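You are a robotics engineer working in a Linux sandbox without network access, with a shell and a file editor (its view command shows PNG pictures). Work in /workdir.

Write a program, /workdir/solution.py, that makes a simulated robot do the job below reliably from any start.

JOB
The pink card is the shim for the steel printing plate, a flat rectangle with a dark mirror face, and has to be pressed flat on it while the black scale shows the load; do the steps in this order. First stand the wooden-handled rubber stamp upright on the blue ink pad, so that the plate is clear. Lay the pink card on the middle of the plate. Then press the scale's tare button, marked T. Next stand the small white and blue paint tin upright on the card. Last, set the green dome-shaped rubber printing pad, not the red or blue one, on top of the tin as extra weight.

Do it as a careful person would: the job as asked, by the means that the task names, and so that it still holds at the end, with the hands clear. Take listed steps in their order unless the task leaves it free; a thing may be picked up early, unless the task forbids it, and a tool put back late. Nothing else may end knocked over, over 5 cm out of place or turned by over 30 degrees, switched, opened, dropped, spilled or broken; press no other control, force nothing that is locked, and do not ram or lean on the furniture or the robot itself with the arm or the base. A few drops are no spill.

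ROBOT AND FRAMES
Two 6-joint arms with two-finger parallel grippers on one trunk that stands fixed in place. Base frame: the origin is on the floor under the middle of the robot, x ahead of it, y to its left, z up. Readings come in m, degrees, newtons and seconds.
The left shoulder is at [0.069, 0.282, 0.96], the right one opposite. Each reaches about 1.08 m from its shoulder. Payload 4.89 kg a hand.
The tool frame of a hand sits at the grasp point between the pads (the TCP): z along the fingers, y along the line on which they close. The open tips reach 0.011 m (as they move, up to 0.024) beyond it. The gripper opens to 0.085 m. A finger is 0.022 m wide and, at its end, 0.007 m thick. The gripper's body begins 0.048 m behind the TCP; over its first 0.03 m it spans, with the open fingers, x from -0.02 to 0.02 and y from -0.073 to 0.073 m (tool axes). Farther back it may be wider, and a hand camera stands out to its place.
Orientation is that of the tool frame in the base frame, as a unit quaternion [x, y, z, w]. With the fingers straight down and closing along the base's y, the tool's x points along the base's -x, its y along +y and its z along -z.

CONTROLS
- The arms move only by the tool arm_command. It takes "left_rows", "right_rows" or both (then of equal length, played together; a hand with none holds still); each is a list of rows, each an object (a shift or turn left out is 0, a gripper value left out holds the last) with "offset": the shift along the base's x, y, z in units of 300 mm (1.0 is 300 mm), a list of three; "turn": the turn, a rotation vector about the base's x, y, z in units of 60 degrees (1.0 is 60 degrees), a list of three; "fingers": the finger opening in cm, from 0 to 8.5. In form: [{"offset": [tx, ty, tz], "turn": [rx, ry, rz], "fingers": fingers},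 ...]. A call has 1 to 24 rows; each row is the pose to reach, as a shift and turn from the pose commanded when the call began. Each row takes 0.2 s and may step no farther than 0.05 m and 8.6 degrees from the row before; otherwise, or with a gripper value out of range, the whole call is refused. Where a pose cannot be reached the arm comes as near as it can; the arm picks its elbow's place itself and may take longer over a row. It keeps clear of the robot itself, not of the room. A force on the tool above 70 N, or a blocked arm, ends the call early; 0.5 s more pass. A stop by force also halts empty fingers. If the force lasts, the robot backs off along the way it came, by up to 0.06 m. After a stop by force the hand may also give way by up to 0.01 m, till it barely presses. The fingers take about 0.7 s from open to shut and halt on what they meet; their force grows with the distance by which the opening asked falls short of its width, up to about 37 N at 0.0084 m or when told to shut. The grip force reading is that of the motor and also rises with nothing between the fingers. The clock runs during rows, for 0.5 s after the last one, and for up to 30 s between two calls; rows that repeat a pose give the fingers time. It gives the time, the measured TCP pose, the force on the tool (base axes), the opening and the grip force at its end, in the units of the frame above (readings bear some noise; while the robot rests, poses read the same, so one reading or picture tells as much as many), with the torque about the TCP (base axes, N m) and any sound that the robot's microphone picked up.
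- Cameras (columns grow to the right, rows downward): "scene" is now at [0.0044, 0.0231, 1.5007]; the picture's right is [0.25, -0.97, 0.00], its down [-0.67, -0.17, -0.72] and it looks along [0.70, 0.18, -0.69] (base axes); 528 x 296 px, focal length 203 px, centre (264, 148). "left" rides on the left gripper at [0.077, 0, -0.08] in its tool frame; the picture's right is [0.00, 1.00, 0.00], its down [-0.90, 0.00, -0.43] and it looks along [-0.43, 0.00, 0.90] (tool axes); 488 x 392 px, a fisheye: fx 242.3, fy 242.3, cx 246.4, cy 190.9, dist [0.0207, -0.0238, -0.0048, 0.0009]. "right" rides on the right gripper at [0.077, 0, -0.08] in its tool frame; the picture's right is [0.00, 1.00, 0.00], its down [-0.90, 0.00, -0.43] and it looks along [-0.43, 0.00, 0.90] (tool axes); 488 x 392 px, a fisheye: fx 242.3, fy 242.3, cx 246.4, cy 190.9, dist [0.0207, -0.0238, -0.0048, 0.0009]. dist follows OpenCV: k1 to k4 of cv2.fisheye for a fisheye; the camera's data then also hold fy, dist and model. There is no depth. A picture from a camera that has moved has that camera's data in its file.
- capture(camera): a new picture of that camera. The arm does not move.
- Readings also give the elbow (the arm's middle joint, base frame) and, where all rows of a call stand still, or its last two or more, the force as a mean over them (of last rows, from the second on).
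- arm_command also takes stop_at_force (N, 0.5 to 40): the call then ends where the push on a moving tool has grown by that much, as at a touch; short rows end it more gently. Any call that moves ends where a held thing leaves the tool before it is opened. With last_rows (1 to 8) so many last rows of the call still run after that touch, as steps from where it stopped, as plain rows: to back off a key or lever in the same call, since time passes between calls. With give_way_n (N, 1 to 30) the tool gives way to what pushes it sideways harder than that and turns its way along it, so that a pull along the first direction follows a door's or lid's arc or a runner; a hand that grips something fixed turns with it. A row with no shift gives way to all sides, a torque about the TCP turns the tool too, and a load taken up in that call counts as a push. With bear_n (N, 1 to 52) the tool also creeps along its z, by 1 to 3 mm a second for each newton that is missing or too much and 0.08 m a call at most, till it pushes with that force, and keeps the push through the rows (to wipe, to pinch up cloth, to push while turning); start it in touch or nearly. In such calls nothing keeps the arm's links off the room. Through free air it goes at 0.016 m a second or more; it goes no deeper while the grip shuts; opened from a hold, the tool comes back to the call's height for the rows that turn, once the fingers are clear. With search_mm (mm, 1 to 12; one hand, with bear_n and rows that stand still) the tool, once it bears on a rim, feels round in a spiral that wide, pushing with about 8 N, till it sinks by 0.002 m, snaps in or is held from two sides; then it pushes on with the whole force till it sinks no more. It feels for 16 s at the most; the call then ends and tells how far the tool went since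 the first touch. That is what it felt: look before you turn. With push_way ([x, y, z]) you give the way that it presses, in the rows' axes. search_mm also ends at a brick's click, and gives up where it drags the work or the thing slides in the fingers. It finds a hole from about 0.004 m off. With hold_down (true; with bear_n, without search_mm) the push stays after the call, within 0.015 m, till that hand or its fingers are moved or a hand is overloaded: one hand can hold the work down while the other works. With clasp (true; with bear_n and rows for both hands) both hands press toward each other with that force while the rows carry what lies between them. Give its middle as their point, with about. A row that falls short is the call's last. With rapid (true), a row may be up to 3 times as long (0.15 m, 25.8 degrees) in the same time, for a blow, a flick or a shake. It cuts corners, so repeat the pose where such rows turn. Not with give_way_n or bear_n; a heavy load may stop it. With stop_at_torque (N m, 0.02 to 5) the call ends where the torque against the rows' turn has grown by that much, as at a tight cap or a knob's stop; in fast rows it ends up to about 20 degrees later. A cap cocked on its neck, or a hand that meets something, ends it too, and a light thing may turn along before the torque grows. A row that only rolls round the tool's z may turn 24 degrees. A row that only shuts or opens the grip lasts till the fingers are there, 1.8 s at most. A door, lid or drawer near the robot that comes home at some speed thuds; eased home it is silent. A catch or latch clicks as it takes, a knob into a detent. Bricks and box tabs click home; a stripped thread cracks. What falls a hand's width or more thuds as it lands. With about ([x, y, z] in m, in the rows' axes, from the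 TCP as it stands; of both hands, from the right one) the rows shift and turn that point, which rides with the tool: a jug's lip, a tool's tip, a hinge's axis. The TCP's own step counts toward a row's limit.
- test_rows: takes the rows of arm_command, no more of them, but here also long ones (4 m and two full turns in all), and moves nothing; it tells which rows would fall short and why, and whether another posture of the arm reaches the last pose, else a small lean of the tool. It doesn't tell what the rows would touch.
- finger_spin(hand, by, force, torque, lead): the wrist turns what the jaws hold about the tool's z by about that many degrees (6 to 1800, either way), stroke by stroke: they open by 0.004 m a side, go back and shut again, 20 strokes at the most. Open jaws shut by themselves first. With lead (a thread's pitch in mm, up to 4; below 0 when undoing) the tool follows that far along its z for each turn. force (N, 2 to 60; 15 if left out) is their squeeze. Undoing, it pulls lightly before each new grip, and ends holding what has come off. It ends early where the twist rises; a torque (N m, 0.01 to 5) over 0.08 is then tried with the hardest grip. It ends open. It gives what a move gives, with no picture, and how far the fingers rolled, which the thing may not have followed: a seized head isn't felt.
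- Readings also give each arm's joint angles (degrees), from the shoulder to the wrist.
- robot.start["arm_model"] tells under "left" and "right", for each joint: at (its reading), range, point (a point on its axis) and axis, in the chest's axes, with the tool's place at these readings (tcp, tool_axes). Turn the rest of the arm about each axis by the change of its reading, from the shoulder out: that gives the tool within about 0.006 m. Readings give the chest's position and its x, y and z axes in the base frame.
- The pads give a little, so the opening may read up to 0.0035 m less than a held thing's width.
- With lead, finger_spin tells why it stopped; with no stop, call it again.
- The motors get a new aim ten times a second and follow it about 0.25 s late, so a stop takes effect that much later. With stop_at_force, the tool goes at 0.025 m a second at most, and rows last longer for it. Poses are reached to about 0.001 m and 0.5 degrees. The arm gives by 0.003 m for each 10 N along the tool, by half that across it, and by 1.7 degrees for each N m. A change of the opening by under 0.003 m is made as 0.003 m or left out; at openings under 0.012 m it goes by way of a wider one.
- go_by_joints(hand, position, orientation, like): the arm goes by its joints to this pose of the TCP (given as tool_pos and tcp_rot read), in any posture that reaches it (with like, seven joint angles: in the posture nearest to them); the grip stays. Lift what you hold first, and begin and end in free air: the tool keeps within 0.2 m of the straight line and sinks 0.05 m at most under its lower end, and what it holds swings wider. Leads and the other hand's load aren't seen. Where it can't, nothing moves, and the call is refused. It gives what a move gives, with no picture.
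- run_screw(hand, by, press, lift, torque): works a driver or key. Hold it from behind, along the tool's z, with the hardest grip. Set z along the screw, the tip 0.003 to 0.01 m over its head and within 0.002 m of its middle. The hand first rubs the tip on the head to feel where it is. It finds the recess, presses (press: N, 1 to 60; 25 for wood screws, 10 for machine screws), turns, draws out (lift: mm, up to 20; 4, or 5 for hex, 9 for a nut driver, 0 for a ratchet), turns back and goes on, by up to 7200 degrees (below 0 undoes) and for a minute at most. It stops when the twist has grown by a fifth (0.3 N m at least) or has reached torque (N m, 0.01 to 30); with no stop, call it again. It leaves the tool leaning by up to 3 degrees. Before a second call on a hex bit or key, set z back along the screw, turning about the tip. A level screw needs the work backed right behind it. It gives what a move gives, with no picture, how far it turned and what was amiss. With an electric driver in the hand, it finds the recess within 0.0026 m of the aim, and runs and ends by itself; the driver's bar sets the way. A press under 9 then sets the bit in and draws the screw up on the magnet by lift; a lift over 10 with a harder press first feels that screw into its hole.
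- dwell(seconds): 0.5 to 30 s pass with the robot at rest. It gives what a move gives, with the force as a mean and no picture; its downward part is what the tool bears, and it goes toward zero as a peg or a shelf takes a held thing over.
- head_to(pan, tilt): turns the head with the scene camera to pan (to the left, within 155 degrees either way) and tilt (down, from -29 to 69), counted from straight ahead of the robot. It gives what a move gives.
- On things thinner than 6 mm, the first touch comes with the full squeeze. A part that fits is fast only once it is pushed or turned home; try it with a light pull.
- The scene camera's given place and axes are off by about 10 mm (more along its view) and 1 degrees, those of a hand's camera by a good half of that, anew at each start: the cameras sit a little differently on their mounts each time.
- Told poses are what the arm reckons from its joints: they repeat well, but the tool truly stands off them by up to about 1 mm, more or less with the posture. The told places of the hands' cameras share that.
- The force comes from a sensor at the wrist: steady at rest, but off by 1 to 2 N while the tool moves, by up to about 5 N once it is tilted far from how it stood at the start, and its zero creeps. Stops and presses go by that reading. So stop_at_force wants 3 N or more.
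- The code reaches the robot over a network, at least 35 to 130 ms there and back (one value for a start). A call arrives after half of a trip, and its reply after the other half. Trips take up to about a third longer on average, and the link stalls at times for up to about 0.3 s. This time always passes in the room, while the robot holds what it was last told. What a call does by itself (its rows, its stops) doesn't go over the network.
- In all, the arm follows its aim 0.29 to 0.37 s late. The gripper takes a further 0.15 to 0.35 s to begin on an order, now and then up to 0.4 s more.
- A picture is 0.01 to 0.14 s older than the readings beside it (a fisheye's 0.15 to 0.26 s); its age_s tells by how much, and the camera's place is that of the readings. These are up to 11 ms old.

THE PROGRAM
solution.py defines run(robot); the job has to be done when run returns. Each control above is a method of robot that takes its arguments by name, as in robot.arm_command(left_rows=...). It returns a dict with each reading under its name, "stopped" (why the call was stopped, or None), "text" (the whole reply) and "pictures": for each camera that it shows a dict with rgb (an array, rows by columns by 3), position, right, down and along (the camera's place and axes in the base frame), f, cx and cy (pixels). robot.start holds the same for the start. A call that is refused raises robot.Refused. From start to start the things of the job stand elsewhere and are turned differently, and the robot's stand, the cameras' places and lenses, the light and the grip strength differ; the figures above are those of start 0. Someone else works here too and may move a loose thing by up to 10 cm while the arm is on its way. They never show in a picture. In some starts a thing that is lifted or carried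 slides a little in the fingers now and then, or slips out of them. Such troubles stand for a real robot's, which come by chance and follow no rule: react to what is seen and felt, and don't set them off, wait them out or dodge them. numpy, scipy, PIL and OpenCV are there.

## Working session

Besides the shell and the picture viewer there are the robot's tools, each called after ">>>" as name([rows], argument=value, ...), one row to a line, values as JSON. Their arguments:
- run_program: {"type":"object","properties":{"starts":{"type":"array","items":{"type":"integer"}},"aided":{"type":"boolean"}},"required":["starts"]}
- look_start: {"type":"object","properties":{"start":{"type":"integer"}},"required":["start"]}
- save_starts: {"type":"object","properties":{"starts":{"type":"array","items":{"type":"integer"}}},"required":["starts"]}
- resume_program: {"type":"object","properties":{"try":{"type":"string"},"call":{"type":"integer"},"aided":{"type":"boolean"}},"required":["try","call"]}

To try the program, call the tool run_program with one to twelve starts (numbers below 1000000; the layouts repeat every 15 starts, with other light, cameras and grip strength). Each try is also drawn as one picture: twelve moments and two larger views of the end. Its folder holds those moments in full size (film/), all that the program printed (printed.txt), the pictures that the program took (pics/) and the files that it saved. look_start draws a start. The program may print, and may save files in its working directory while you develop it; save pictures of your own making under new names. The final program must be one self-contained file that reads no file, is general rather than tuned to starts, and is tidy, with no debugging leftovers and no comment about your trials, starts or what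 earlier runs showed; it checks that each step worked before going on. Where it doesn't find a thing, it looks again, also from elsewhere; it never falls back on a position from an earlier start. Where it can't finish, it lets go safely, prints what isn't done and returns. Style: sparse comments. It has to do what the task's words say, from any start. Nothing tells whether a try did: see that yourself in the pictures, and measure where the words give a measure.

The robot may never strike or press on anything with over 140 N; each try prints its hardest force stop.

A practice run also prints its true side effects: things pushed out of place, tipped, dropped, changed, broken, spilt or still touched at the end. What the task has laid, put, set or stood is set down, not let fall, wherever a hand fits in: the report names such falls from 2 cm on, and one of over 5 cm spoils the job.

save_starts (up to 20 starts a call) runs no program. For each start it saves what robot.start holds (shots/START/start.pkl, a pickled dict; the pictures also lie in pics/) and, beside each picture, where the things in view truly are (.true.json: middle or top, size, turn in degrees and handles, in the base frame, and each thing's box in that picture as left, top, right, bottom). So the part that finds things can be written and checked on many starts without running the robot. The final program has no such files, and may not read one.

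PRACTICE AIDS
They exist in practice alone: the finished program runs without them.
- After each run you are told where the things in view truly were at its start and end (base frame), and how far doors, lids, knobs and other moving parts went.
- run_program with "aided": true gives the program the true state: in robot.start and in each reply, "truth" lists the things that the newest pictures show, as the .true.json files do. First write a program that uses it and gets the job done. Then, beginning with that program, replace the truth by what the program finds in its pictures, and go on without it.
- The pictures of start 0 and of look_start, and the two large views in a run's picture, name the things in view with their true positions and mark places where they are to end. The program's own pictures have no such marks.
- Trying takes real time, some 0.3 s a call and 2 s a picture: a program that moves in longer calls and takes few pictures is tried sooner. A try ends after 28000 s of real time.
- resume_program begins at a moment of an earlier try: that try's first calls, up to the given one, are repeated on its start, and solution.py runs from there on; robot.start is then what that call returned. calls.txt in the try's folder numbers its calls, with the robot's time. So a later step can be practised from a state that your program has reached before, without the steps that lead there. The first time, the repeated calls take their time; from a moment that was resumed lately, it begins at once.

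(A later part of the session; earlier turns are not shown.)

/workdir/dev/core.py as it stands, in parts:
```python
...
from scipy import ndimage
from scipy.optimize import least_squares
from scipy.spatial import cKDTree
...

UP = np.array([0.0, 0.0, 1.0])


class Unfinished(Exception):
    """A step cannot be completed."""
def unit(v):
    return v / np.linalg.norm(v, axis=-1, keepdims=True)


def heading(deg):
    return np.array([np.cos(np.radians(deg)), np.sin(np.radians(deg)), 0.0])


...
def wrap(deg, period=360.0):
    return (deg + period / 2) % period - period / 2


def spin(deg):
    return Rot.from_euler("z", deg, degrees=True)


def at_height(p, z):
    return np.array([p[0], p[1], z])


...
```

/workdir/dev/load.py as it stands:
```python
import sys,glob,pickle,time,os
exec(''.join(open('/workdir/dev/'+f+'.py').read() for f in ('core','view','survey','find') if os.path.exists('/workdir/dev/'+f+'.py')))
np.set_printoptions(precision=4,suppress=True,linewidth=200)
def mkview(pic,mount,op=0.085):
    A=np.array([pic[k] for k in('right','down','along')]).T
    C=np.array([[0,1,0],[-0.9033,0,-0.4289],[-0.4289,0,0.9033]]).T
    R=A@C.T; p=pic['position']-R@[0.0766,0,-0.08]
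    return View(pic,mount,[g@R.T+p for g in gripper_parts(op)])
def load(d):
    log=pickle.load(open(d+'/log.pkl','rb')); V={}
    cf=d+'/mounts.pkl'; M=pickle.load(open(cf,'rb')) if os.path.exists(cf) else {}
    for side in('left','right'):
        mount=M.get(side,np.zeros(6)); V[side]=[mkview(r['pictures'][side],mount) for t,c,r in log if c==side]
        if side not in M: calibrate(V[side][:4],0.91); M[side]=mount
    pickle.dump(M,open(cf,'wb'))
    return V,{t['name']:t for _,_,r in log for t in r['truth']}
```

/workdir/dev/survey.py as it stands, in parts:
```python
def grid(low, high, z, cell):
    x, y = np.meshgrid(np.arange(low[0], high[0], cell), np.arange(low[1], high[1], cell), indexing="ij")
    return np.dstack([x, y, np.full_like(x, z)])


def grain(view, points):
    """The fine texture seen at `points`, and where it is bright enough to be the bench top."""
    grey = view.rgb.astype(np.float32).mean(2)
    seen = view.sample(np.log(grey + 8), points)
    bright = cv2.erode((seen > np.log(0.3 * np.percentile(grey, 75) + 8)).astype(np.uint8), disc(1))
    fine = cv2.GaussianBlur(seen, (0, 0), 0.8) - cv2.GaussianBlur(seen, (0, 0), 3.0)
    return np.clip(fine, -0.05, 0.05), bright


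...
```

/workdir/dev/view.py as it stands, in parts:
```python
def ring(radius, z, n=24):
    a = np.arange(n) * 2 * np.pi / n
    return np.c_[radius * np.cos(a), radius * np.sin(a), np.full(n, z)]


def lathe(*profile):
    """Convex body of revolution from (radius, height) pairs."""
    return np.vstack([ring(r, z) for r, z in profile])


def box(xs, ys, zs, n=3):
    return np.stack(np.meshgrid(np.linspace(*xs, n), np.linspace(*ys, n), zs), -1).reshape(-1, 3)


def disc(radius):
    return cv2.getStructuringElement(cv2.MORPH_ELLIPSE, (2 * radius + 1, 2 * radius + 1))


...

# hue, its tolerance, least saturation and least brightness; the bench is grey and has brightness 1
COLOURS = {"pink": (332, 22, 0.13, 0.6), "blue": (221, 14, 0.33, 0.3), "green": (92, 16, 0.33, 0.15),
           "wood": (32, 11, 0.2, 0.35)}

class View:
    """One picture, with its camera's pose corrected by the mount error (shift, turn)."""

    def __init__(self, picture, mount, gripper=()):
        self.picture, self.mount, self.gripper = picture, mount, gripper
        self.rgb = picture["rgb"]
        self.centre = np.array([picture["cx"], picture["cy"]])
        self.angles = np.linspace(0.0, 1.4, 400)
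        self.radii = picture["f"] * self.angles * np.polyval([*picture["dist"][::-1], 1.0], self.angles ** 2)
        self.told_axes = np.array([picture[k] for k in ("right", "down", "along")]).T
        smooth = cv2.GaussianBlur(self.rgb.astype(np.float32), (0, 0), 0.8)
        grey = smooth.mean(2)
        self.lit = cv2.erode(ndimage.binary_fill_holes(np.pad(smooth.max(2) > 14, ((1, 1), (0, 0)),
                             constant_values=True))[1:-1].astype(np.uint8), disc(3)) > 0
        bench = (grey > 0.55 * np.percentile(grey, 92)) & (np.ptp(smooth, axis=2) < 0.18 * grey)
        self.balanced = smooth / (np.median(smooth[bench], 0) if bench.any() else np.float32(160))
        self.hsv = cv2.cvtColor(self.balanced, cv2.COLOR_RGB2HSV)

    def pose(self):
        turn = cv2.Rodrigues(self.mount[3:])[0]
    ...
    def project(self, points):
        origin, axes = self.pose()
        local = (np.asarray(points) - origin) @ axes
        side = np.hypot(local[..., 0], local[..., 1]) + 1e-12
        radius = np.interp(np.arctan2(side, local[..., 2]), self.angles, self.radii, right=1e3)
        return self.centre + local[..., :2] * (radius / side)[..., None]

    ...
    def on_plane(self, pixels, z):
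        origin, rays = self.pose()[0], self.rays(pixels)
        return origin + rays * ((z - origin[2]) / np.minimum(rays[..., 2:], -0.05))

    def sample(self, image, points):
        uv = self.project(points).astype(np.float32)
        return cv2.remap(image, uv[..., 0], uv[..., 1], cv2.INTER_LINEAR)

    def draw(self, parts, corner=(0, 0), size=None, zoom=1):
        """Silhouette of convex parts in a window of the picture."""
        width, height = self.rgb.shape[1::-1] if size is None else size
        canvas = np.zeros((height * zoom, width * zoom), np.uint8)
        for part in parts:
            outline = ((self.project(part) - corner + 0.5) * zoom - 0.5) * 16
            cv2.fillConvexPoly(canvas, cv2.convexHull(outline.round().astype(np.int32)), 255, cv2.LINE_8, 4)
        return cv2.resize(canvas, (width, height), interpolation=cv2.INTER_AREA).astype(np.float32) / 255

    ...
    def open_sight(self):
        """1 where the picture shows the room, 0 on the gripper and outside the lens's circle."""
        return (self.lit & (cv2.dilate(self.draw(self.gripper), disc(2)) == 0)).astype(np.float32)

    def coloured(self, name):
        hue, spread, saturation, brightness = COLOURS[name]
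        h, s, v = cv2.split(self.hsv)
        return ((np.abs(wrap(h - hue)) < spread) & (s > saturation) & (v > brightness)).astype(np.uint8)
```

View /workdir/v/a.png

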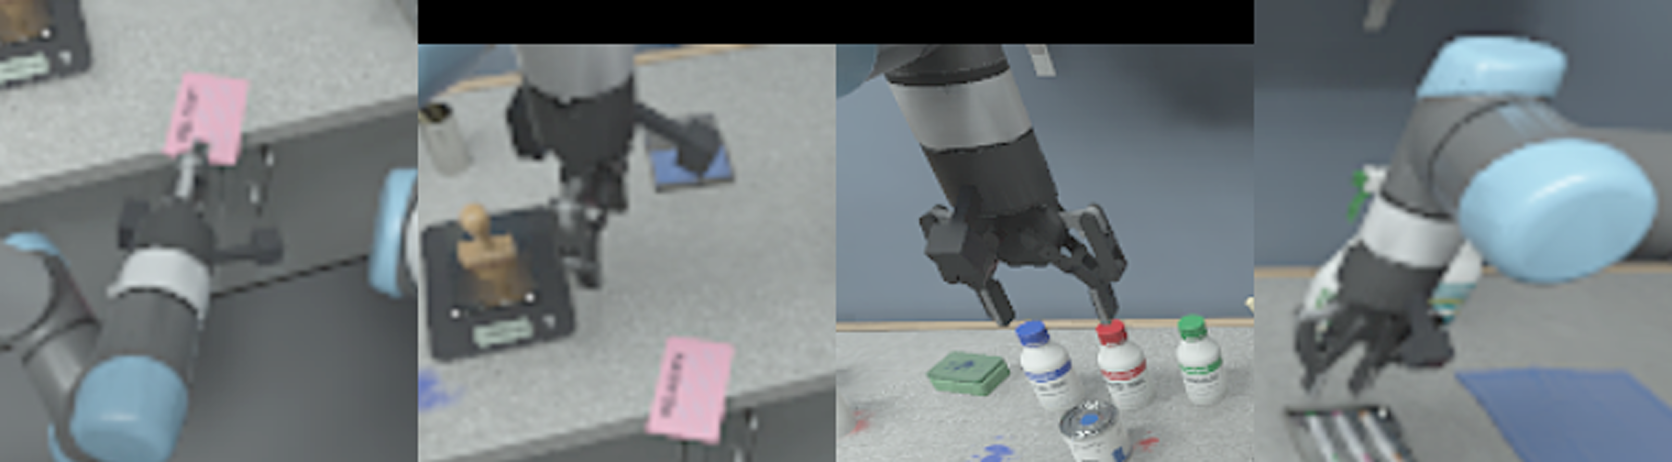

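```bash
cd /workdir
cat > dev/find.py <<'EOF'


class Thing:
    """Convex parts about the middle of a thing's foot: its whole `body` and the `marks` of its colour."""

    def __init__(self, name, body, colour=None, marks=None, period=None):
        self.name, self.body, self.colour, self.marks, self.period = name, body, colour, marks or body, period
        self.position, self.yaw = None, 0.0

    def placed(self, parts, pose=None):
        *position, yaw = (*self.position, self.yaw) if pose is None else pose
        c, s = np.cos(np.radians(yaw)), np.sin(np.radians(yaw))
        return [part @ np.array([[c, s, 0], [-s, c, 0], [0, 0, 1]]) + position for part in parts]

    @property
    def top(self):
        return self.position + UP * max(part[:, 2].max() for part in self.body)


def make_stamp():
    knob = [(0.0163 * np.cos(a), 0.0627 + 0.0153 * np.sin(a)) for a in np.radians([-20, 0, 25, 50, 75])]
    handle = [lathe((0.0068, 0.017), (0.0068, 0.032)), lathe((0.0068, 0.032), *knob)]
    block = [box((-0.031, 0.031), (-0.016, 0.016), (foot, 0.017)) for foot in (0.0, 0.0056)]
    return Thing("stamp", [block[0], *handle], "wood", [block[1], *handle], period=180)


def make_felt():
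    return Thing("ink pad", [box((-0.055, 0.055), (-0.037, 0.037), (0.0, 0.014))], "blue",
                 [box((-0.048, 0.048), (-0.029, 0.029), (0.014,))], period=180)


def make_card():
    return Thing("card", [box((-0.0635, 0.0635), (-0.038, 0.038), (0.0, 0.0015), 5)], "pink", period=180)


def make_tin():
    return Thing("tin", [lathe((0.037, 0.0), (0.037, 0.072))], "blue", [ring(0.011, 0.0715)])


def make_dome():
    dome = lathe((0.0275, 0.01), (0.026, 0.031), (0.016, 0.051), (0.003, 0.056))
    return Thing("green pad", [lathe((0.041, 0.0), (0.041, 0.008)), dome], "green", [dome])


class Window:
    """The part of a view around a thing's supposed place, for comparing outlines."""

    def __init__(self, view, thing, pose, covers):
        self.view, self.thing = view, thing
        outline = view.project(np.vstack(thing.placed(thing.marks, pose)))
        border = 5 + 0.15 * np.ptp(outline, axis=0).max()
        self.corner = np.clip(outline.min(0) - border, 0, view.size - 2).astype(int)
        self.size = np.clip(outline.max(0) + border, self.corner + 2, view.size).astype(int) - self.corner
        area = np.s_[self.corner[1]:self.corner[1] + self.size[1], self.corner[0]:self.corner[0] + self.size[0]]
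        self.seen = view.coloured(thing.colour)[area].astype(np.float32)
        covered = cv2.dilate(view.draw(covers, self.corner, self.size), disc(2)) > 0
        self.weight = np.maximum(view.open_sight[area] * ~covered, self.seen)
        whole = cv2.contourArea(cv2.convexHull(outline.astype(np.float32)))
        drawn = self.drawn(pose)
        within = cv2.contourArea(cv2.convexHull(np.clip(outline, 0, view.size).astype(np.float32)))
        self.visible = (drawn * self.weight).sum() / (drawn.sum() + 1) * within / (whole + 1)
        if pose[2] > BENCH + 0.025:
            mirrored = [part * [1, 1, -1] for part in thing.body]
            mirror = view.draw(thing.placed(mirrored, pose), self.corner, self.size)
            self.weight *= (cv2.dilate(mirror, disc(1)) == 0) | (drawn > 0) | (thing.colour == "pink")

    def drawn(self, pose):
        return self.view.draw(self.thing.placed(self.thing.marks, pose), self.corner, self.size, 3)

    def misfit(self, pose):
        return cv2.GaussianBlur((self.drawn(pose) - self.seen) * self.weight, (0, 0), 1.5).ravel()

    def overlap(self, pose):
        drawn = self.drawn(pose)
        return (np.minimum(drawn, self.seen) * self.weight).sum() / (
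            (np.maximum(drawn, self.seen) * self.weight).sum() + 1)


def fit_outline(thing, views, pose, covers=(), lift=False):
    """Moves `pose` (x, y, z, yaw) till the thing's outline matches the views; gives it with the match."""
    pose = np.array(pose, float)
    steps = np.diag([0.001, 0.001, 0.001, 1.5])[[True, True, lift, bool(thing.period)]]
    for stage in range(3):
        windows = [w for w in (Window(v, thing, pose, covers) for v in views) if w.visible > 0.3]
        if not windows:
            return pose, 0.0
        if stage == 0 and thing.period:
            turned = [pose + [0, 0, 0, a] for a in range(0, thing.period, 20)]
            pose = max(turned, key=lambda p: sum(w.overlap(p) for w in windows))
        matches = np.array([w.overlap(pose) for w in windows])
        best = [w for w, m in zip(windows, matches) if m >= 0.8 * np.median(matches)]

        def misfit(p):
            return np.concatenate([w.misfit(p) for w in best])

        for _ in range(6):
            slope = np.array([misfit(pose + d) - misfit(pose - d) for d in steps]) / 2
            move = np.linalg.solve(slope @ slope.T + 0.05 * np.eye(len(steps)), -slope @ misfit(pose))
            pose = pose + np.clip(move, -5, 5) @ steps
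            if np.abs(move).max() < 0.1:
                break
    matches = np.sort([w.overlap(pose) for w in windows])
    return pose, matches[len(matches) // 3:].mean()


def guesses(thing, views, z):
    """Places at height `z` where a patch of the thing's colour has about its size."""
    middle, found = np.vstack(thing.marks)[:, 2].mean(), []
    for view in views:
        _, _, stats, centres = cv2.connectedComponentsWithStats(view.coloured(thing.colour))
        for area, centre in zip(stats[1:, cv2.CC_STAT_AREA], centres[1:]):
            if area < 25:
                continue
            pose = np.r_[at_height(view.on_plane(centre, z + middle), z), thing.yaw]
            if np.linalg.norm(pose[:2] - view.pose()[0][:2]) > 0.55:
                continue
            share = area / (view.draw(thing.placed(thing.marks, pose)).sum() + 1)
            if 0.3 < share < 2.0:
                found.append((abs(np.log(share)), pose))
    kept = []
    for _, pose in sorted(found, key=lambda item: item[0]):
        if all(np.linalg.norm(pose[:2] - other[:2]) > 0.02 for other in kept):
            kept.append(pose)
    return kept[:8]
EOF
python3 - <<'EOF'
import re
s=open('/workdir/dev/view.py').read()
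s=s.replace('''        self.rgb = picture["rgb"]
''','''        self.rgb, self.masks = picture["rgb"], {}
        self.size = np.array(self.rgb.shape[1::-1])
''')
s=s.replace("width, height = self.rgb.shape[1::-1] if size is None else size","width, height = map(int, self.size if size is None else size)")
s=s.replace('''        hue, spread, saturation, brightness = COLOURS[name]
        h, s, v = cv2.split(self.hsv)
        return ((np.abs(wrap(h - hue)) < spread) & (s > saturation) & (v > brightness)).astype(np.uint8)
''','''        if name not in self.masks:
            hue, spread, saturation, brightness = COLOURS[name]
            h, s, v = cv2.split(self.hsv)
            self.masks[name] = np.uint8((np.abs(wrap(h - hue)) < spread) & (s > saturation) & (v > brightness))
        return self.masks[name]
''')
open('/workdir/dev/view.py','w').write(s)
s=open('/workdir/dev/core.py').read()
s=s.replace("UP = np.array([0.0, 0.0, 1.0])\n","UP = np.array([0.0, 0.0, 1.0])\nBENCH = 0.91\nPLATE_TOP = BENCH + 0.028\n")
open('/workdir/dev/core.py','w').write(s)
EOF
cat > dev/t_find.py <<'EOF'
exec(open('dev/load.py').read())
K={'rubber stamp':(make_stamp,PLATE_TOP),'stamp pad':(make_felt,BENCH),'delivery card':(make_card,BENCH),'small enamel tin':(make_tin,BENCH),'spare printing pad':(make_dome,BENCH)}
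for d in sorted(glob.glob('runs/00[56]_*')):
    V,T=load(d); views=V['left']+V['right']; out=d[5:]; t0=time.time()
    for n,(mk,z) in K.items():
        th=mk(); res=sorted([fit_outline(th,views,g) for g in guesses(th,views,z)],key=lambda r:-r[1])
        t=T[n]; c=np.array(t.get('centre',t.get('top')))
        if not res: out+=' | none'; continue
        p,m=res[0]; o=[r[1] for r in res if np.linalg.norm(r[0][:2]-p[:2])>0.02]
        out+=' | %5.1f %5.1f %4.1f m%.2f/%.2f'%(*(1000*(p[:2]-c[:2])),wrap(p[3]-t['yaw'],180) if th.period else 0,m,max(o+[0]))
    print(out,'%.1fs'%(time.time()-t0))
EOF
python3 dev/t_find.py
```

```text
005_start15 |  -1.9   1.1 -1.0 m0.93/0.41 |  -1.9   0.7  0.2 m0.87/0.61 |  -0.4  -0.1  0.2 m0.95/0.00 |  -0.2  -0.6  0.0 m0.75/0.47 |  -1.3  -0.6  0.0 m0.95/0.00 4.5s
005_start17 |  -1.9   0.2 -1.5 m0.92/0.41 |  -2.0  -0.9 -0.3 m0.86/0.79 |  -2.1  -0.6  0.0 m0.97/0.00 |  -1.6  -1.0  0.0 m0.52/0.46 |  -1.6   0.5  0.0 m0.94/0.00 3.6s
005_start18 |  -0.3   2.1 -1.2 m0.93/0.45 |  -1.0   1.2 -0.3 m0.86/0.42 |  -0.4  -0.1  0.6 m0.96/0.00 |   1.7   0.3  0.0 m0.89/0.47 |   0.7   2.4  0.0 m0.94/0.00 4.2s
005_start20 |  -0.7   3.0 -0.4 m0.93/0.16 |  -2.9  -0.7 -0.9 m0.92/0.45 |  -1.8   1.5 -0.4 m0.97/0.00 |  -0.2   0.3  0.0 m0.92/0.30 |  -0.5   1.0  0.0 m0.96/0.00 4.4s
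005_start21 |  -0.1   0.6 -0.0 m0.93/0.37 |   0.2  -2.1  0.3 m0.85/0.46 |  -0.2  -1.4 -0.3 m0.97/0.00 |   0.3  -0.4  0.0 m0.89/0.47 |  -0.9  -0.3  0.0 m0.94/0.00 4.9s
005_start22 |  -0.8   0.9  0.6 m0.93/0.47 |  -0.6  -0.5  0.1 m0.87/0.43 |  -1.6  -1.2  0.2 m0.97/0.00 |   0.0  -0.4  0.0 m0.87/0.39 |  -0.4   0.2  0.0 m0.94/0.00 4.1s
005_start23 |  -0.2   0.5  0.5 m0.93/0.50 |  -0.9   1.0  0.1 m0.88/0.45 |   0.3  -1.0 -0.3 m0.97/0.00 |  -1.4  -0.3  0.0 m0.81/0.49 |   0.2   0.0  0.0 m0.97/0.00 3.6s
005_start26 |  -0.3   0.7  0.2 m0.93/0.17 |  -0.9  -0.5 -0.1 m0.88/0.60 |  -0.2  -0.7  0.4 m0.97/0.00 |  -0.1  -0.2  0.0 m0.82/0.49 |  -0.6  -0.0  0.0 m0.97/0.00 4.1s
005_start27 |  -1.4   0.0 -0.8 m0.87/0.48 |   0.2  -0.6  0.7 m0.86/0.42 |  -1.7  -1.6  0.1 m0.97/0.00 |  -0.0   0.2  0.0 m0.83/0.38 |  -2.3   0.1  0.0 m0.92/0.00 3.8s
005_start29 |  -0.1   1.5 -0.0 m0.93/0.13 |  -0.2   0.7  0.1 m0.89/0.48 |   0.6  -1.4  0.3 m0.97/0.00 |  -0.4  -0.2  0.0 m0.93/0.48 |  -0.7  -0.2  0.0 m0.92/0.00 4.8s
006_start30 |  -0.7   0.2 -1.0 m0.88/0.40 |  -4.2   3.3  0.0 m0.87/0.64 |  -0.6  -0.3  0.3 m0.98/0.00 | -13.5 -290.4  0.0 m0.89/0.63 |  -0.8  -1.6  0.0 m0.97/0.00 3.7s
006_start35 |  -1.6   1.9 -0.3 m0.91/0.36 |  -2.5  -0.4 -0.2 m0.90/0.62 |  -2.6   0.0 -0.1 m0.98/0.00 |  -0.1  -0.2  0.0 m0.92/0.47 |  -1.7   0.9  0.0 m0.98/0.00 3.8s
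006_start38 |   1.4   3.4  0.5 m0.88/0.50 |   1.6   1.7 -0.5 m0.89/0.62 |   0.4  -0.0 -0.4 m0.97/0.00 |   0.8   2.3  0.0 m0.82/0.49 |   0.5  -1.0  0.0 m0.97/0.00 3.8s
006_start42 | 135.9 947.6 -87.3 m0.56/0.38 |   1.1   1.9  1.0 m0.88/0.56 |   1.2   0.5  0.4 m0.97/0.00 |   2.4   0.6  0.0 m0.93/0.46 |   1.1  -2.1  0.0 m0.90/0.00 3.7s
```

```bash
cd /workdir && cat > dev/t_crop.py <<'EOF'
exec(open('dev/load.py').read())
def crop(v,p,r=0.06,n=130,col=None):
    c=v.project(p); s=np.linalg.norm(v.project(p+[r,0,0])-c); s=max(s,np.linalg.norm(v.project(p+[0,r,0])-c))
    im=cv2.getRectSubPix(np.ascontiguousarray(v.rgb[:,:,::-1]),(int(2*s),int(2*s)),tuple(map(float,c)))
    im=cv2.resize(im,(n,n),interpolation=cv2.INTER_CUBIC)
    if col:
        m=cv2.resize(cv2.getRectSubPix(v.coloured(col)*255,(int(2*s),int(2*s)),tuple(map(float,c))),(n,n)); im=np.vstack([im,np.dstack([m]*3)])
    return im
if __name__=='__main__':
  rows=[]
  for d,n,col,dz in (('005_start17','small enamel tin','blue',.036),('006_start30','small enamel tin','blue',.036),('005_start15','small enamel tin','blue',.036),('006_start42','rubber stamp','wood',0)):
    V,T=load('runs/'+d); p=np.array(T[n]['centre'])+[0,0,dz]
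    rows.append(np.hstack([crop(v,p,col=col) for v in V['left']+V['right']]))
  cv2.imwrite('v/a.png',np.vstack([np.hstack(rows[:2]),np.hstack(rows[2:])])[:, :])
EOF
python3 dev/t_crop.py
```

```text
(no output)
```

View /workdir/v/a.png

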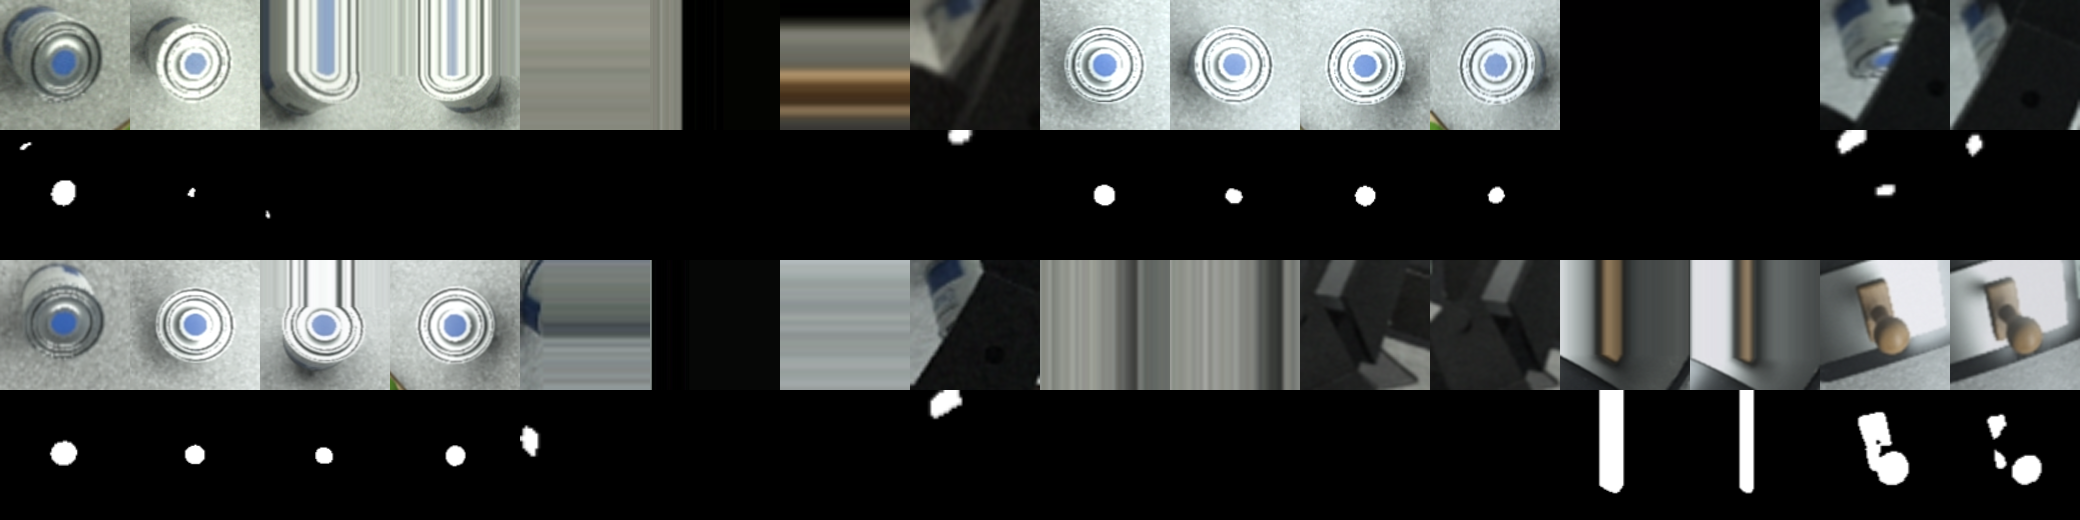

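```bash
cd /workdir && python3 - <<'EOF'
s=open('/workdir/dev/view.py').read()
a=s.index('# hue, its tolerance'); b=s.index('class View')
s=s[:a]+'''# hue, its tolerance, least saturation and least chroma; the bench is grey and has brightness 1
COLOURS = {"pink": (332, 22, 0.09, 0.13), "blue": (221, 14, 0.15, 0.16), "green": (92, 16, 0.22, 0.1),
           "wood": (32, 12, 0.08, 0.09)}


'''+s[b:]
a=s.index('            hue, spread, saturation, brightness = COLOURS'); b=s.index('        return self.masks[name]')
s=s[:a]+'''            hue, spread, saturation, chroma = COLOURS[name]
            h, s, v = cv2.split(self.hsv)
            tint = s * v * (np.abs(wrap(h - hue)) < spread) * (s > saturation)
            strong = tint > np.maximum(chroma, 0.45 * cv2.dilate(tint, disc(2)))
            self.masks[name] = cv2.morphologyEx(np.uint8(strong), cv2.MORPH_CLOSE, disc(1))
'''+s[b:]
open('/workdir/dev/view.py','w').write(s)
s=open('/workdir/dev/find.py').read()
s=s.replace('''    def __init__(self, name, body, colour=None, marks=None, period=None):
        self.name, self.body, self.colour, self.marks, self.period = name, body, colour, marks or body, period
        self.position, self.yaw = None, 0.0
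''','''    def __init__(self, name, body, colour=None, marks=None, period=None, cue=None):
        self.name, self.body, self.colour, self.marks = name, body, colour, marks or body
        self.period, self.cue = period, cue
        self.position, self.yaw = None, 0.0
''')
s=s.replace('''def make_stamp():''','''def dark_rim(view, thing, pose):
    """How much of a line round the felt shows the dark case."""
    a = np.radians(np.arange(0, 360, 9))
    reach = 1 / np.maximum(np.abs(np.cos(a)) / 0.0525, np.abs(np.sin(a)) / 0.0335)
    rim = thing.placed([np.c_[reach * np.cos(a), reach * np.sin(a), np.full(len(a), 0.015)]], pose)
    return np.mean(view.sample(view.hsv[..., 2], np.array(rim)) < 0.75)


def lid_rings(view, thing, pose):
    """How clearly the lid's rings circle the blue dot."""
    circles = np.array(thing.placed([ring(r, 0.0715, 48) for r in np.arange(0.016, 0.037, 0.001)], pose))
    rise = np.diff(view.sample(view.hsv[..., 2], circles), axis=0)
    return min(1.0, 4 * np.mean(rise.mean(1) ** 2) / (np.mean(rise ** 2) + 1e-4))


def make_stamp():''')
s=s.replace("(0.014,))], period=180)","(0.014,))], period=180, cue=dark_rim)").replace("[ring(0.011, 0.0715)])","[ring(0.011, 0.0715)], cue=lid_rings)")
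s=s.replace('''    matches = np.sort([w.overlap(pose) for w in windows])
    return pose, matches[len(matches) // 3:].mean()
''','''    matches = np.sort([w.overlap(pose) for w in windows])
    cue = max(thing.cue(w.view, thing, pose) for w in best) if thing.cue else 1.0
    return pose, matches[len(matches) // 3:].mean() * cue
''')
open('/workdir/dev/find.py','w').write(s)
EOF
python3 dev/t_find.py
```

```text
005_start15 |  -1.9   0.8 -0.9 m0.92/0.39 |  -1.9   0.8  0.2 m0.87/0.34 |  -0.6   0.1  0.2 m0.96/0.00 |  -0.2  -0.5  0.0 m0.92/0.28 |  -1.3  -0.7  0.0 m0.96/0.00 8.6s
005_start17 |  -1.9   0.4 -1.6 m0.94/0.46 |  -2.1  -0.9 -0.0 m0.86/0.34 |  -2.2  -0.5  0.2 m0.97/0.00 |  -1.2  -0.8  0.0 m0.86/0.42 |  -1.4   0.8  0.0 m0.95/0.00 6.9s
005_start18 |  -0.2   2.0 -1.5 m0.93/0.42 |  -1.2   1.4 -0.0 m0.88/0.30 |  -0.5  -0.0  0.5 m0.97/0.00 |   1.5   0.4  0.0 m0.87/0.32 |   1.5   2.5  0.0 m0.96/0.00 6.9s
005_start20 |  -0.8   3.0 -0.5 m0.93/0.49 |  -3.2  -0.6 -0.7 m0.87/0.29 |  -1.8   1.5 -0.4 m0.96/0.00 |  -0.4   0.2  0.0 m0.91/0.24 |  -0.4   1.2  0.0 m0.97/0.00 8.7s
005_start21 |  -0.2   0.8 -0.4 m0.92/0.50 |   0.0  -1.9  0.2 m0.87/0.29 |  -0.3  -1.3 -0.3 m0.97/0.00 |   0.0  -0.4  0.0 m0.91/0.31 |  -0.5  -0.1  0.0 m0.96/0.00 8.5s
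005_start22 |  -0.8   0.6  0.2 m0.94/0.45 |  -0.7  -0.2  0.0 m0.87/0.43 |  -1.8  -1.0  0.3 m0.97/0.00 |  -0.2  -0.4  0.0 m0.89/0.26 |  -0.3   0.1  0.0 m0.94/0.00 8.4s
005_start23 |  -0.3  -0.1  0.0 m0.93/0.50 |  -1.1   0.9 -0.1 m0.89/0.37 |   0.2  -0.9 -0.3 m0.97/0.00 |  -1.2  -0.3  0.0 m0.85/0.39 |   0.2  -0.0  0.0 m0.97/0.00 6.9s
005_start26 |  -0.4   0.9  0.1 m0.93/0.45 |  -0.7  -0.0 -0.1 m0.87/0.27 |  -0.4  -0.5  0.3 m0.97/0.00 |  -0.2  -0.7  0.0 m0.92/0.24 |  -0.5   0.1  0.0 m0.97/0.00 7.9s
005_start27 |  -1.0   0.9  1.8 m0.89/0.48 |  -0.1  -0.6  0.4 m0.90/0.11 |  -1.8  -1.6  0.1 m0.97/0.00 |  -0.2   0.6  0.0 m0.82/0.32 |  -1.4  -0.1  0.0 m0.94/0.00 7.8s
005_start29 |  -0.1   1.3 -0.6 m0.93/0.57 |  -0.3   0.5  0.2 m0.89/0.22 |   0.4  -1.4  0.2 m0.98/0.00 |  -0.5  -0.2  0.0 m0.92/0.28 |  -0.2  -0.1  0.0 m0.95/0.00 7.5s
006_start30 |  -0.7  -0.3 -0.8 m0.88/0.49 |  -4.1   3.3 -0.5 m0.88/0.45 |  -0.8  -0.1  0.3 m0.98/0.00 |   0.4  -0.3  0.0 m0.91/0.29 |  -0.7  -1.7  0.0 m0.97/0.00 6.8s
006_start35 |  -1.5   3.7 -0.8 m0.91/0.43 |  -2.8  -0.3 -0.3 m0.90/0.34 |  -2.6   0.0 -0.2 m0.97/0.00 |  -0.3  -0.1  0.0 m0.90/0.52 |  -1.7   1.1  0.0 m0.98/0.00 8.0s
006_start38 |   1.4   2.9 -0.5 m0.88/0.46 |   1.0   1.7 -0.5 m0.90/0.31 |   0.2   0.2 -0.4 m0.97/0.00 |   1.0   2.4  0.0 m0.87/0.26 |   0.4  -1.0  0.0 m0.97/0.00 7.7s
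006_start42 | 135.1 946.3 -76.4 m0.54/0.40 |   1.2   1.7  0.6 m0.92/0.31 |   1.0   0.4  0.4 m0.97/0.00 |   2.2   0.9  0.0 m0.70/0.28 |   2.4  -2.4  0.0 m0.92/0.00 7.7s
```

```bash
cd /workdir && python3 - <<'EOF'
s=open('/workdir/dev/find.py').read()
a=s.index('def guesses')
s=s[:a]+'''def guesses(thing, views, z, allowed):
    """Places at height `z` where a patch of the thing's colour has about its size."""
    middle, found = np.vstack(thing.marks)[:, 2].mean(), []
    for view in views:
        _, _, stats, centres = cv2.connectedComponentsWithStats(view.coloured(thing.colour))
        for area, centre in zip(stats[1:, cv2.CC_STAT_AREA], centres[1:]):
            pose = np.r_[view.on_plane(centre, z + middle)[:2], z, thing.yaw]
            if area < 25 or not allowed(pose) or np.linalg.norm(pose[:2] - view.pose()[0][:2]) > 0.55:
                continue
            drawn = view.draw(thing.placed(thing.marks, pose))
            if 0.3 * drawn.sum() < area < 2.0 * drawn.sum():
                pose[:2] += pose[:2] - view.on_plane(ndimage.center_of_mass(drawn)[::-1], z + middle)[:2]
                found.append((abs(np.log(area / drawn.sum())), pose))
    kept = []
    for _, pose in sorted(found, key=lambda item: item[0]):
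        if all(np.linalg.norm(pose[:2] - other[:2]) > 0.015 for other in kept):
            kept.append(pose)
    return kept[:8]


def spot(thing, views, z, allowed, covers=()):
    """Updates the thing's place from the views; tells whether they show it with its foot at `z`."""
    known = [] if thing.position is None else [np.r_[thing.position[:2], z, thing.yaw]]
    best, best_match = None, 0.66
    for guess in known + guesses(thing, views, z, allowed):
        pose, match = fit_outline(thing, views, guess, covers)
        if match > best_match and allowed(pose):
            best, best_match = pose, match
        if best_match > 0.8:
            break
    if best is not None:
        thing.position, thing.yaw = best[:3], best[3]
    return best is not None
'''
open('/workdir/dev/find.py','w').write(s)
s=open('/workdir/dev/core.py').read()
s=s.replace("from scipy.optimize import least_squares","from scipy.optimize import least_squares, minimize")
open('/workdir/dev/core.py','w').write(s)
EOF
cat > dev/scale.py <<'EOF'


# in the plate's frame: middle along x, half length, half width, foot and top
PLATE = (0.0, 0.075, 0.05, -0.01, 0.0)
CASE = (-0.022, 0.11, 0.085, -0.028, -0.01)
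DISPLAY = (-0.108, 0.012, 0.03, -0.0095, -0.0095)
TARE = np.array([-0.108, -0.055, -0.008])


def make_scale():
    """The scale with the plate on it, about the middle of the plate's face."""
    return Thing("scale", [box((x - a, x + a), (-b, b), (low, high)) for x, a, b, low, high in (PLATE, CASE)])


def edge_steps(view, pose, shape, gap):
    """Rise in brightness out across the edges of a box, at its top and at its foot, and which sides face the view."""
    x, a, b, low, high = shape
    t = np.linspace(-0.8, 0.8, 16)[:, None]
    normals = np.repeat([[1, 0, 0], [-1, 0, 0], [0, 1, 0], [0, -1, 0]], len(t), 0)
    rim = (normals + np.tile(t, (4, 1)) * normals[:, [1, 0, 2]]) * [a, b, 0] + [x, 0, 0]
    turn = spin(pose[2]).as_matrix().T
    rim, normals = rim @ turn + at_height(pose, PLATE_TOP), normals @ turn
    probes = np.array([rim + z * UP + side * gap * normals for z in (high, low) for side in (-1, 1)])
    shade, clear = view.sample(view.shade, probes), view.sample(view.open_sight, probes).min(0)
    return (shade[1] - shade[0]) * clear, (shade[3] - shade[2]) * clear, np.sum((view.pose()[0] - rim) * normals, 1) > 0


def scale_match(views, pose, gap):
    total = 0.0
    for view in views:
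        top, foot, facing = edge_steps(view, pose, CASE, gap)
        total += np.tanh(np.maximum(np.where(facing, foot, top), 0) / 0.8).mean()
        top, foot, facing = edge_steps(view, pose, PLATE, gap)
        total += (np.tanh(np.abs(top) / 0.4) + 0.5 * facing * np.tanh(np.abs(foot) / 0.4)).mean()
        total += 0.5 * np.tanh(np.maximum(-edge_steps(view, pose, DISPLAY, gap)[0], 0) / 0.8).mean()
    return total / len(views)


def fit_scale(views, near):
    """Pose (x, y, yaw) of the plate near a place, and how well the scale's edges match there."""
    points = grid(near - 0.28, near + 0.28, BENCH + 0.015, 0.004)
    dark = np.float32(np.clip(mosaic(views, points, 0.25), 0.3, 0.8))
    views = [v for v in views if v.sample(v.open_sight, points[50:90, 50:90]).mean() > 0.5] or views
    found = []
    for yaw in range(-90, 90, 6):
        local = spin(-yaw).apply(grid((-0.16, -0.16), (0.161, 0.161), 0, 0.004).reshape(-1, 3)).reshape(81, 81, 3)
        beyond = np.maximum(np.abs(local[..., 0]) - CASE[1], np.abs(local[..., 1]) - CASE[2])
        pattern = np.float32(np.sign(beyond) * (np.abs(beyond) < 0.02))
        score = cv2.matchTemplate(dark, pattern - (pattern != 0) * pattern[pattern != 0].mean(), cv2.TM_CCORR)
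        _, best, _, (j, i) = cv2.minMaxLoc(score)
        found.append((best, yaw, points[i + 40, j + 40]))
    _, yaw, middle = max(found, key=lambda item: item[0])
    fits = []
    for turn in (yaw, yaw + 180):
        pose = np.r_[(middle - CASE[0] * heading(turn))[:2], turn]
        for gap in (0.005, 0.0025, 0.0012):
            simplex = pose + np.vstack([np.zeros(3), np.diag([gap, gap, 500 * gap])])
            fit = minimize(lambda p: -scale_match(views, p, gap), pose, method="Nelder-Mead",
                           options={"initial_simplex": simplex, "maxfev": 70})
            pose = fit.x
        fits.append((pose, -fit.fun))
    return max(fits, key=lambda item: item[1])
EOF
python3 - <<'EOF'
s=open('/workdir/dev/view.py').read()
s=s.replace('''        self.hsv = cv2.cvtColor(self.balanced, cv2.COLOR_RGB2HSV)
''','''        self.hsv = cv2.cvtColor(self.balanced, cv2.COLOR_RGB2HSV)
        self.shade = np.log(self.balanced.mean(2) + 0.1)
''')
open('/workdir/dev/view.py','w').write(s)
s=open('/workdir/dev/survey.py').read()
s=s.replace('''def grain(view, points):''','''def mosaic(views, points, share):
    """Brightness at `points`: the value that this share of the views that see them fall below."""
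    layers = []
    for view in views:
        steep = unit(view.pose()[0] - points)[..., 2] > 0.45
        seen = steep & (view.sample(view.open_sight, points) > 0.99)
        layers.append(np.where(seen, view.sample(view.hsv[..., 2], points), np.inf))
    layers = np.sort(layers, 0)
    count = np.isfinite(layers).sum(0)
    return np.where(count > 0, np.take_along_axis(layers, (count * share).astype(int)[None], 0)[0], 1.0)


def grain(view, points):''')
open('/workdir/dev/survey.py','w').write(s)
s=open('/workdir/dev/load.py').read()
s=s.replace("('core','view','survey','find')","('core','view','survey','find','scale','arm','room')")
open('/workdir/dev/load.py','w').write(s)
EOF
cat > dev/t_scale.py <<'EOF'
exec(open('dev/load.py').read())
for d in sorted(glob.glob('runs/00[56]_*')):
    V,T=load(d); views=V['left']+V['right']; t0=time.time()
    th=make_stamp(); ok=spot(th,views,PLATE_TOP,lambda p:0.3<p[0]<0.9 and abs(p[1])<0.7)
    c=np.array(T['steel printing plate']['centre']); t1=time.time()
    p,m=fit_scale(views,c[:2]+[0.03,-0.02])
    print(d[5:],ok,ok and ((th.position-c)[:2]*1000).round(1),((p[:2]-c[:2])*1000).round(1),'%.1f m%.2f'%(wrap(p[2]),m),'%.1fs %.1fs'%(t1-t0,time.time()-t1))
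EOF
python3 dev/t_scale.py
```

```text
005_start15 True [-1.9  0.9] [-1.5 -0.2] 0.1 m0.83 0.9s 9.4s
005_start17 True [-1.9  0.3] [-1.2 -0.2] 0.0 m0.68 1.2s 9.8s
005_start18 True [-0.2  1.8] [ 0.5 -0.7] -0.3 m0.69 1.2s 9.5s
005_start20 True [-0.8  3. ] [0.1 1.9] -0.0 m0.71 1.5s 9.4s
005_start21 True [-0.1  0.9] [ 0.5 -0.4] -0.0 m0.76 1.2s 9.6s
005_start22 True [-1.   0.5] [-0.5 -1.1] -0.4 m0.68 1.5s 7.9s
005_start23 True [-0.3  0.1] [ 0.1 -0.9] -0.1 m0.76 1.3s 8.2s
005_start26 True [-0.4  0.9] [0.3 0.1] 0.2 m0.83 0.7s 9.5s
005_start27 True [-1.   0.7] [ 0.7 -0.3] 0.7 m0.68 1.7s 7.7s
005_start29 True [-0.1  1.4] [ 0.8 -0. ] 0.0 m0.74 1.0s 9.0s
006_start30 True [-0.7 -0.3] [-0.5 -1.6] -0.2 m0.60 0.8s 6.1s
006_start35 True [-1.6  2.2] [-1.3 -0.4] -0.1 m0.57 0.8s 4.4s
006_start38 True [1.5 2.9] [ 0.8 -0. ] -0.1 m0.53 1.5s 5.9s
006_start42 True [ 0.5 -2.4] [-0.9 -1.1] -0.0 m0.66 3.3s 5.2s
```

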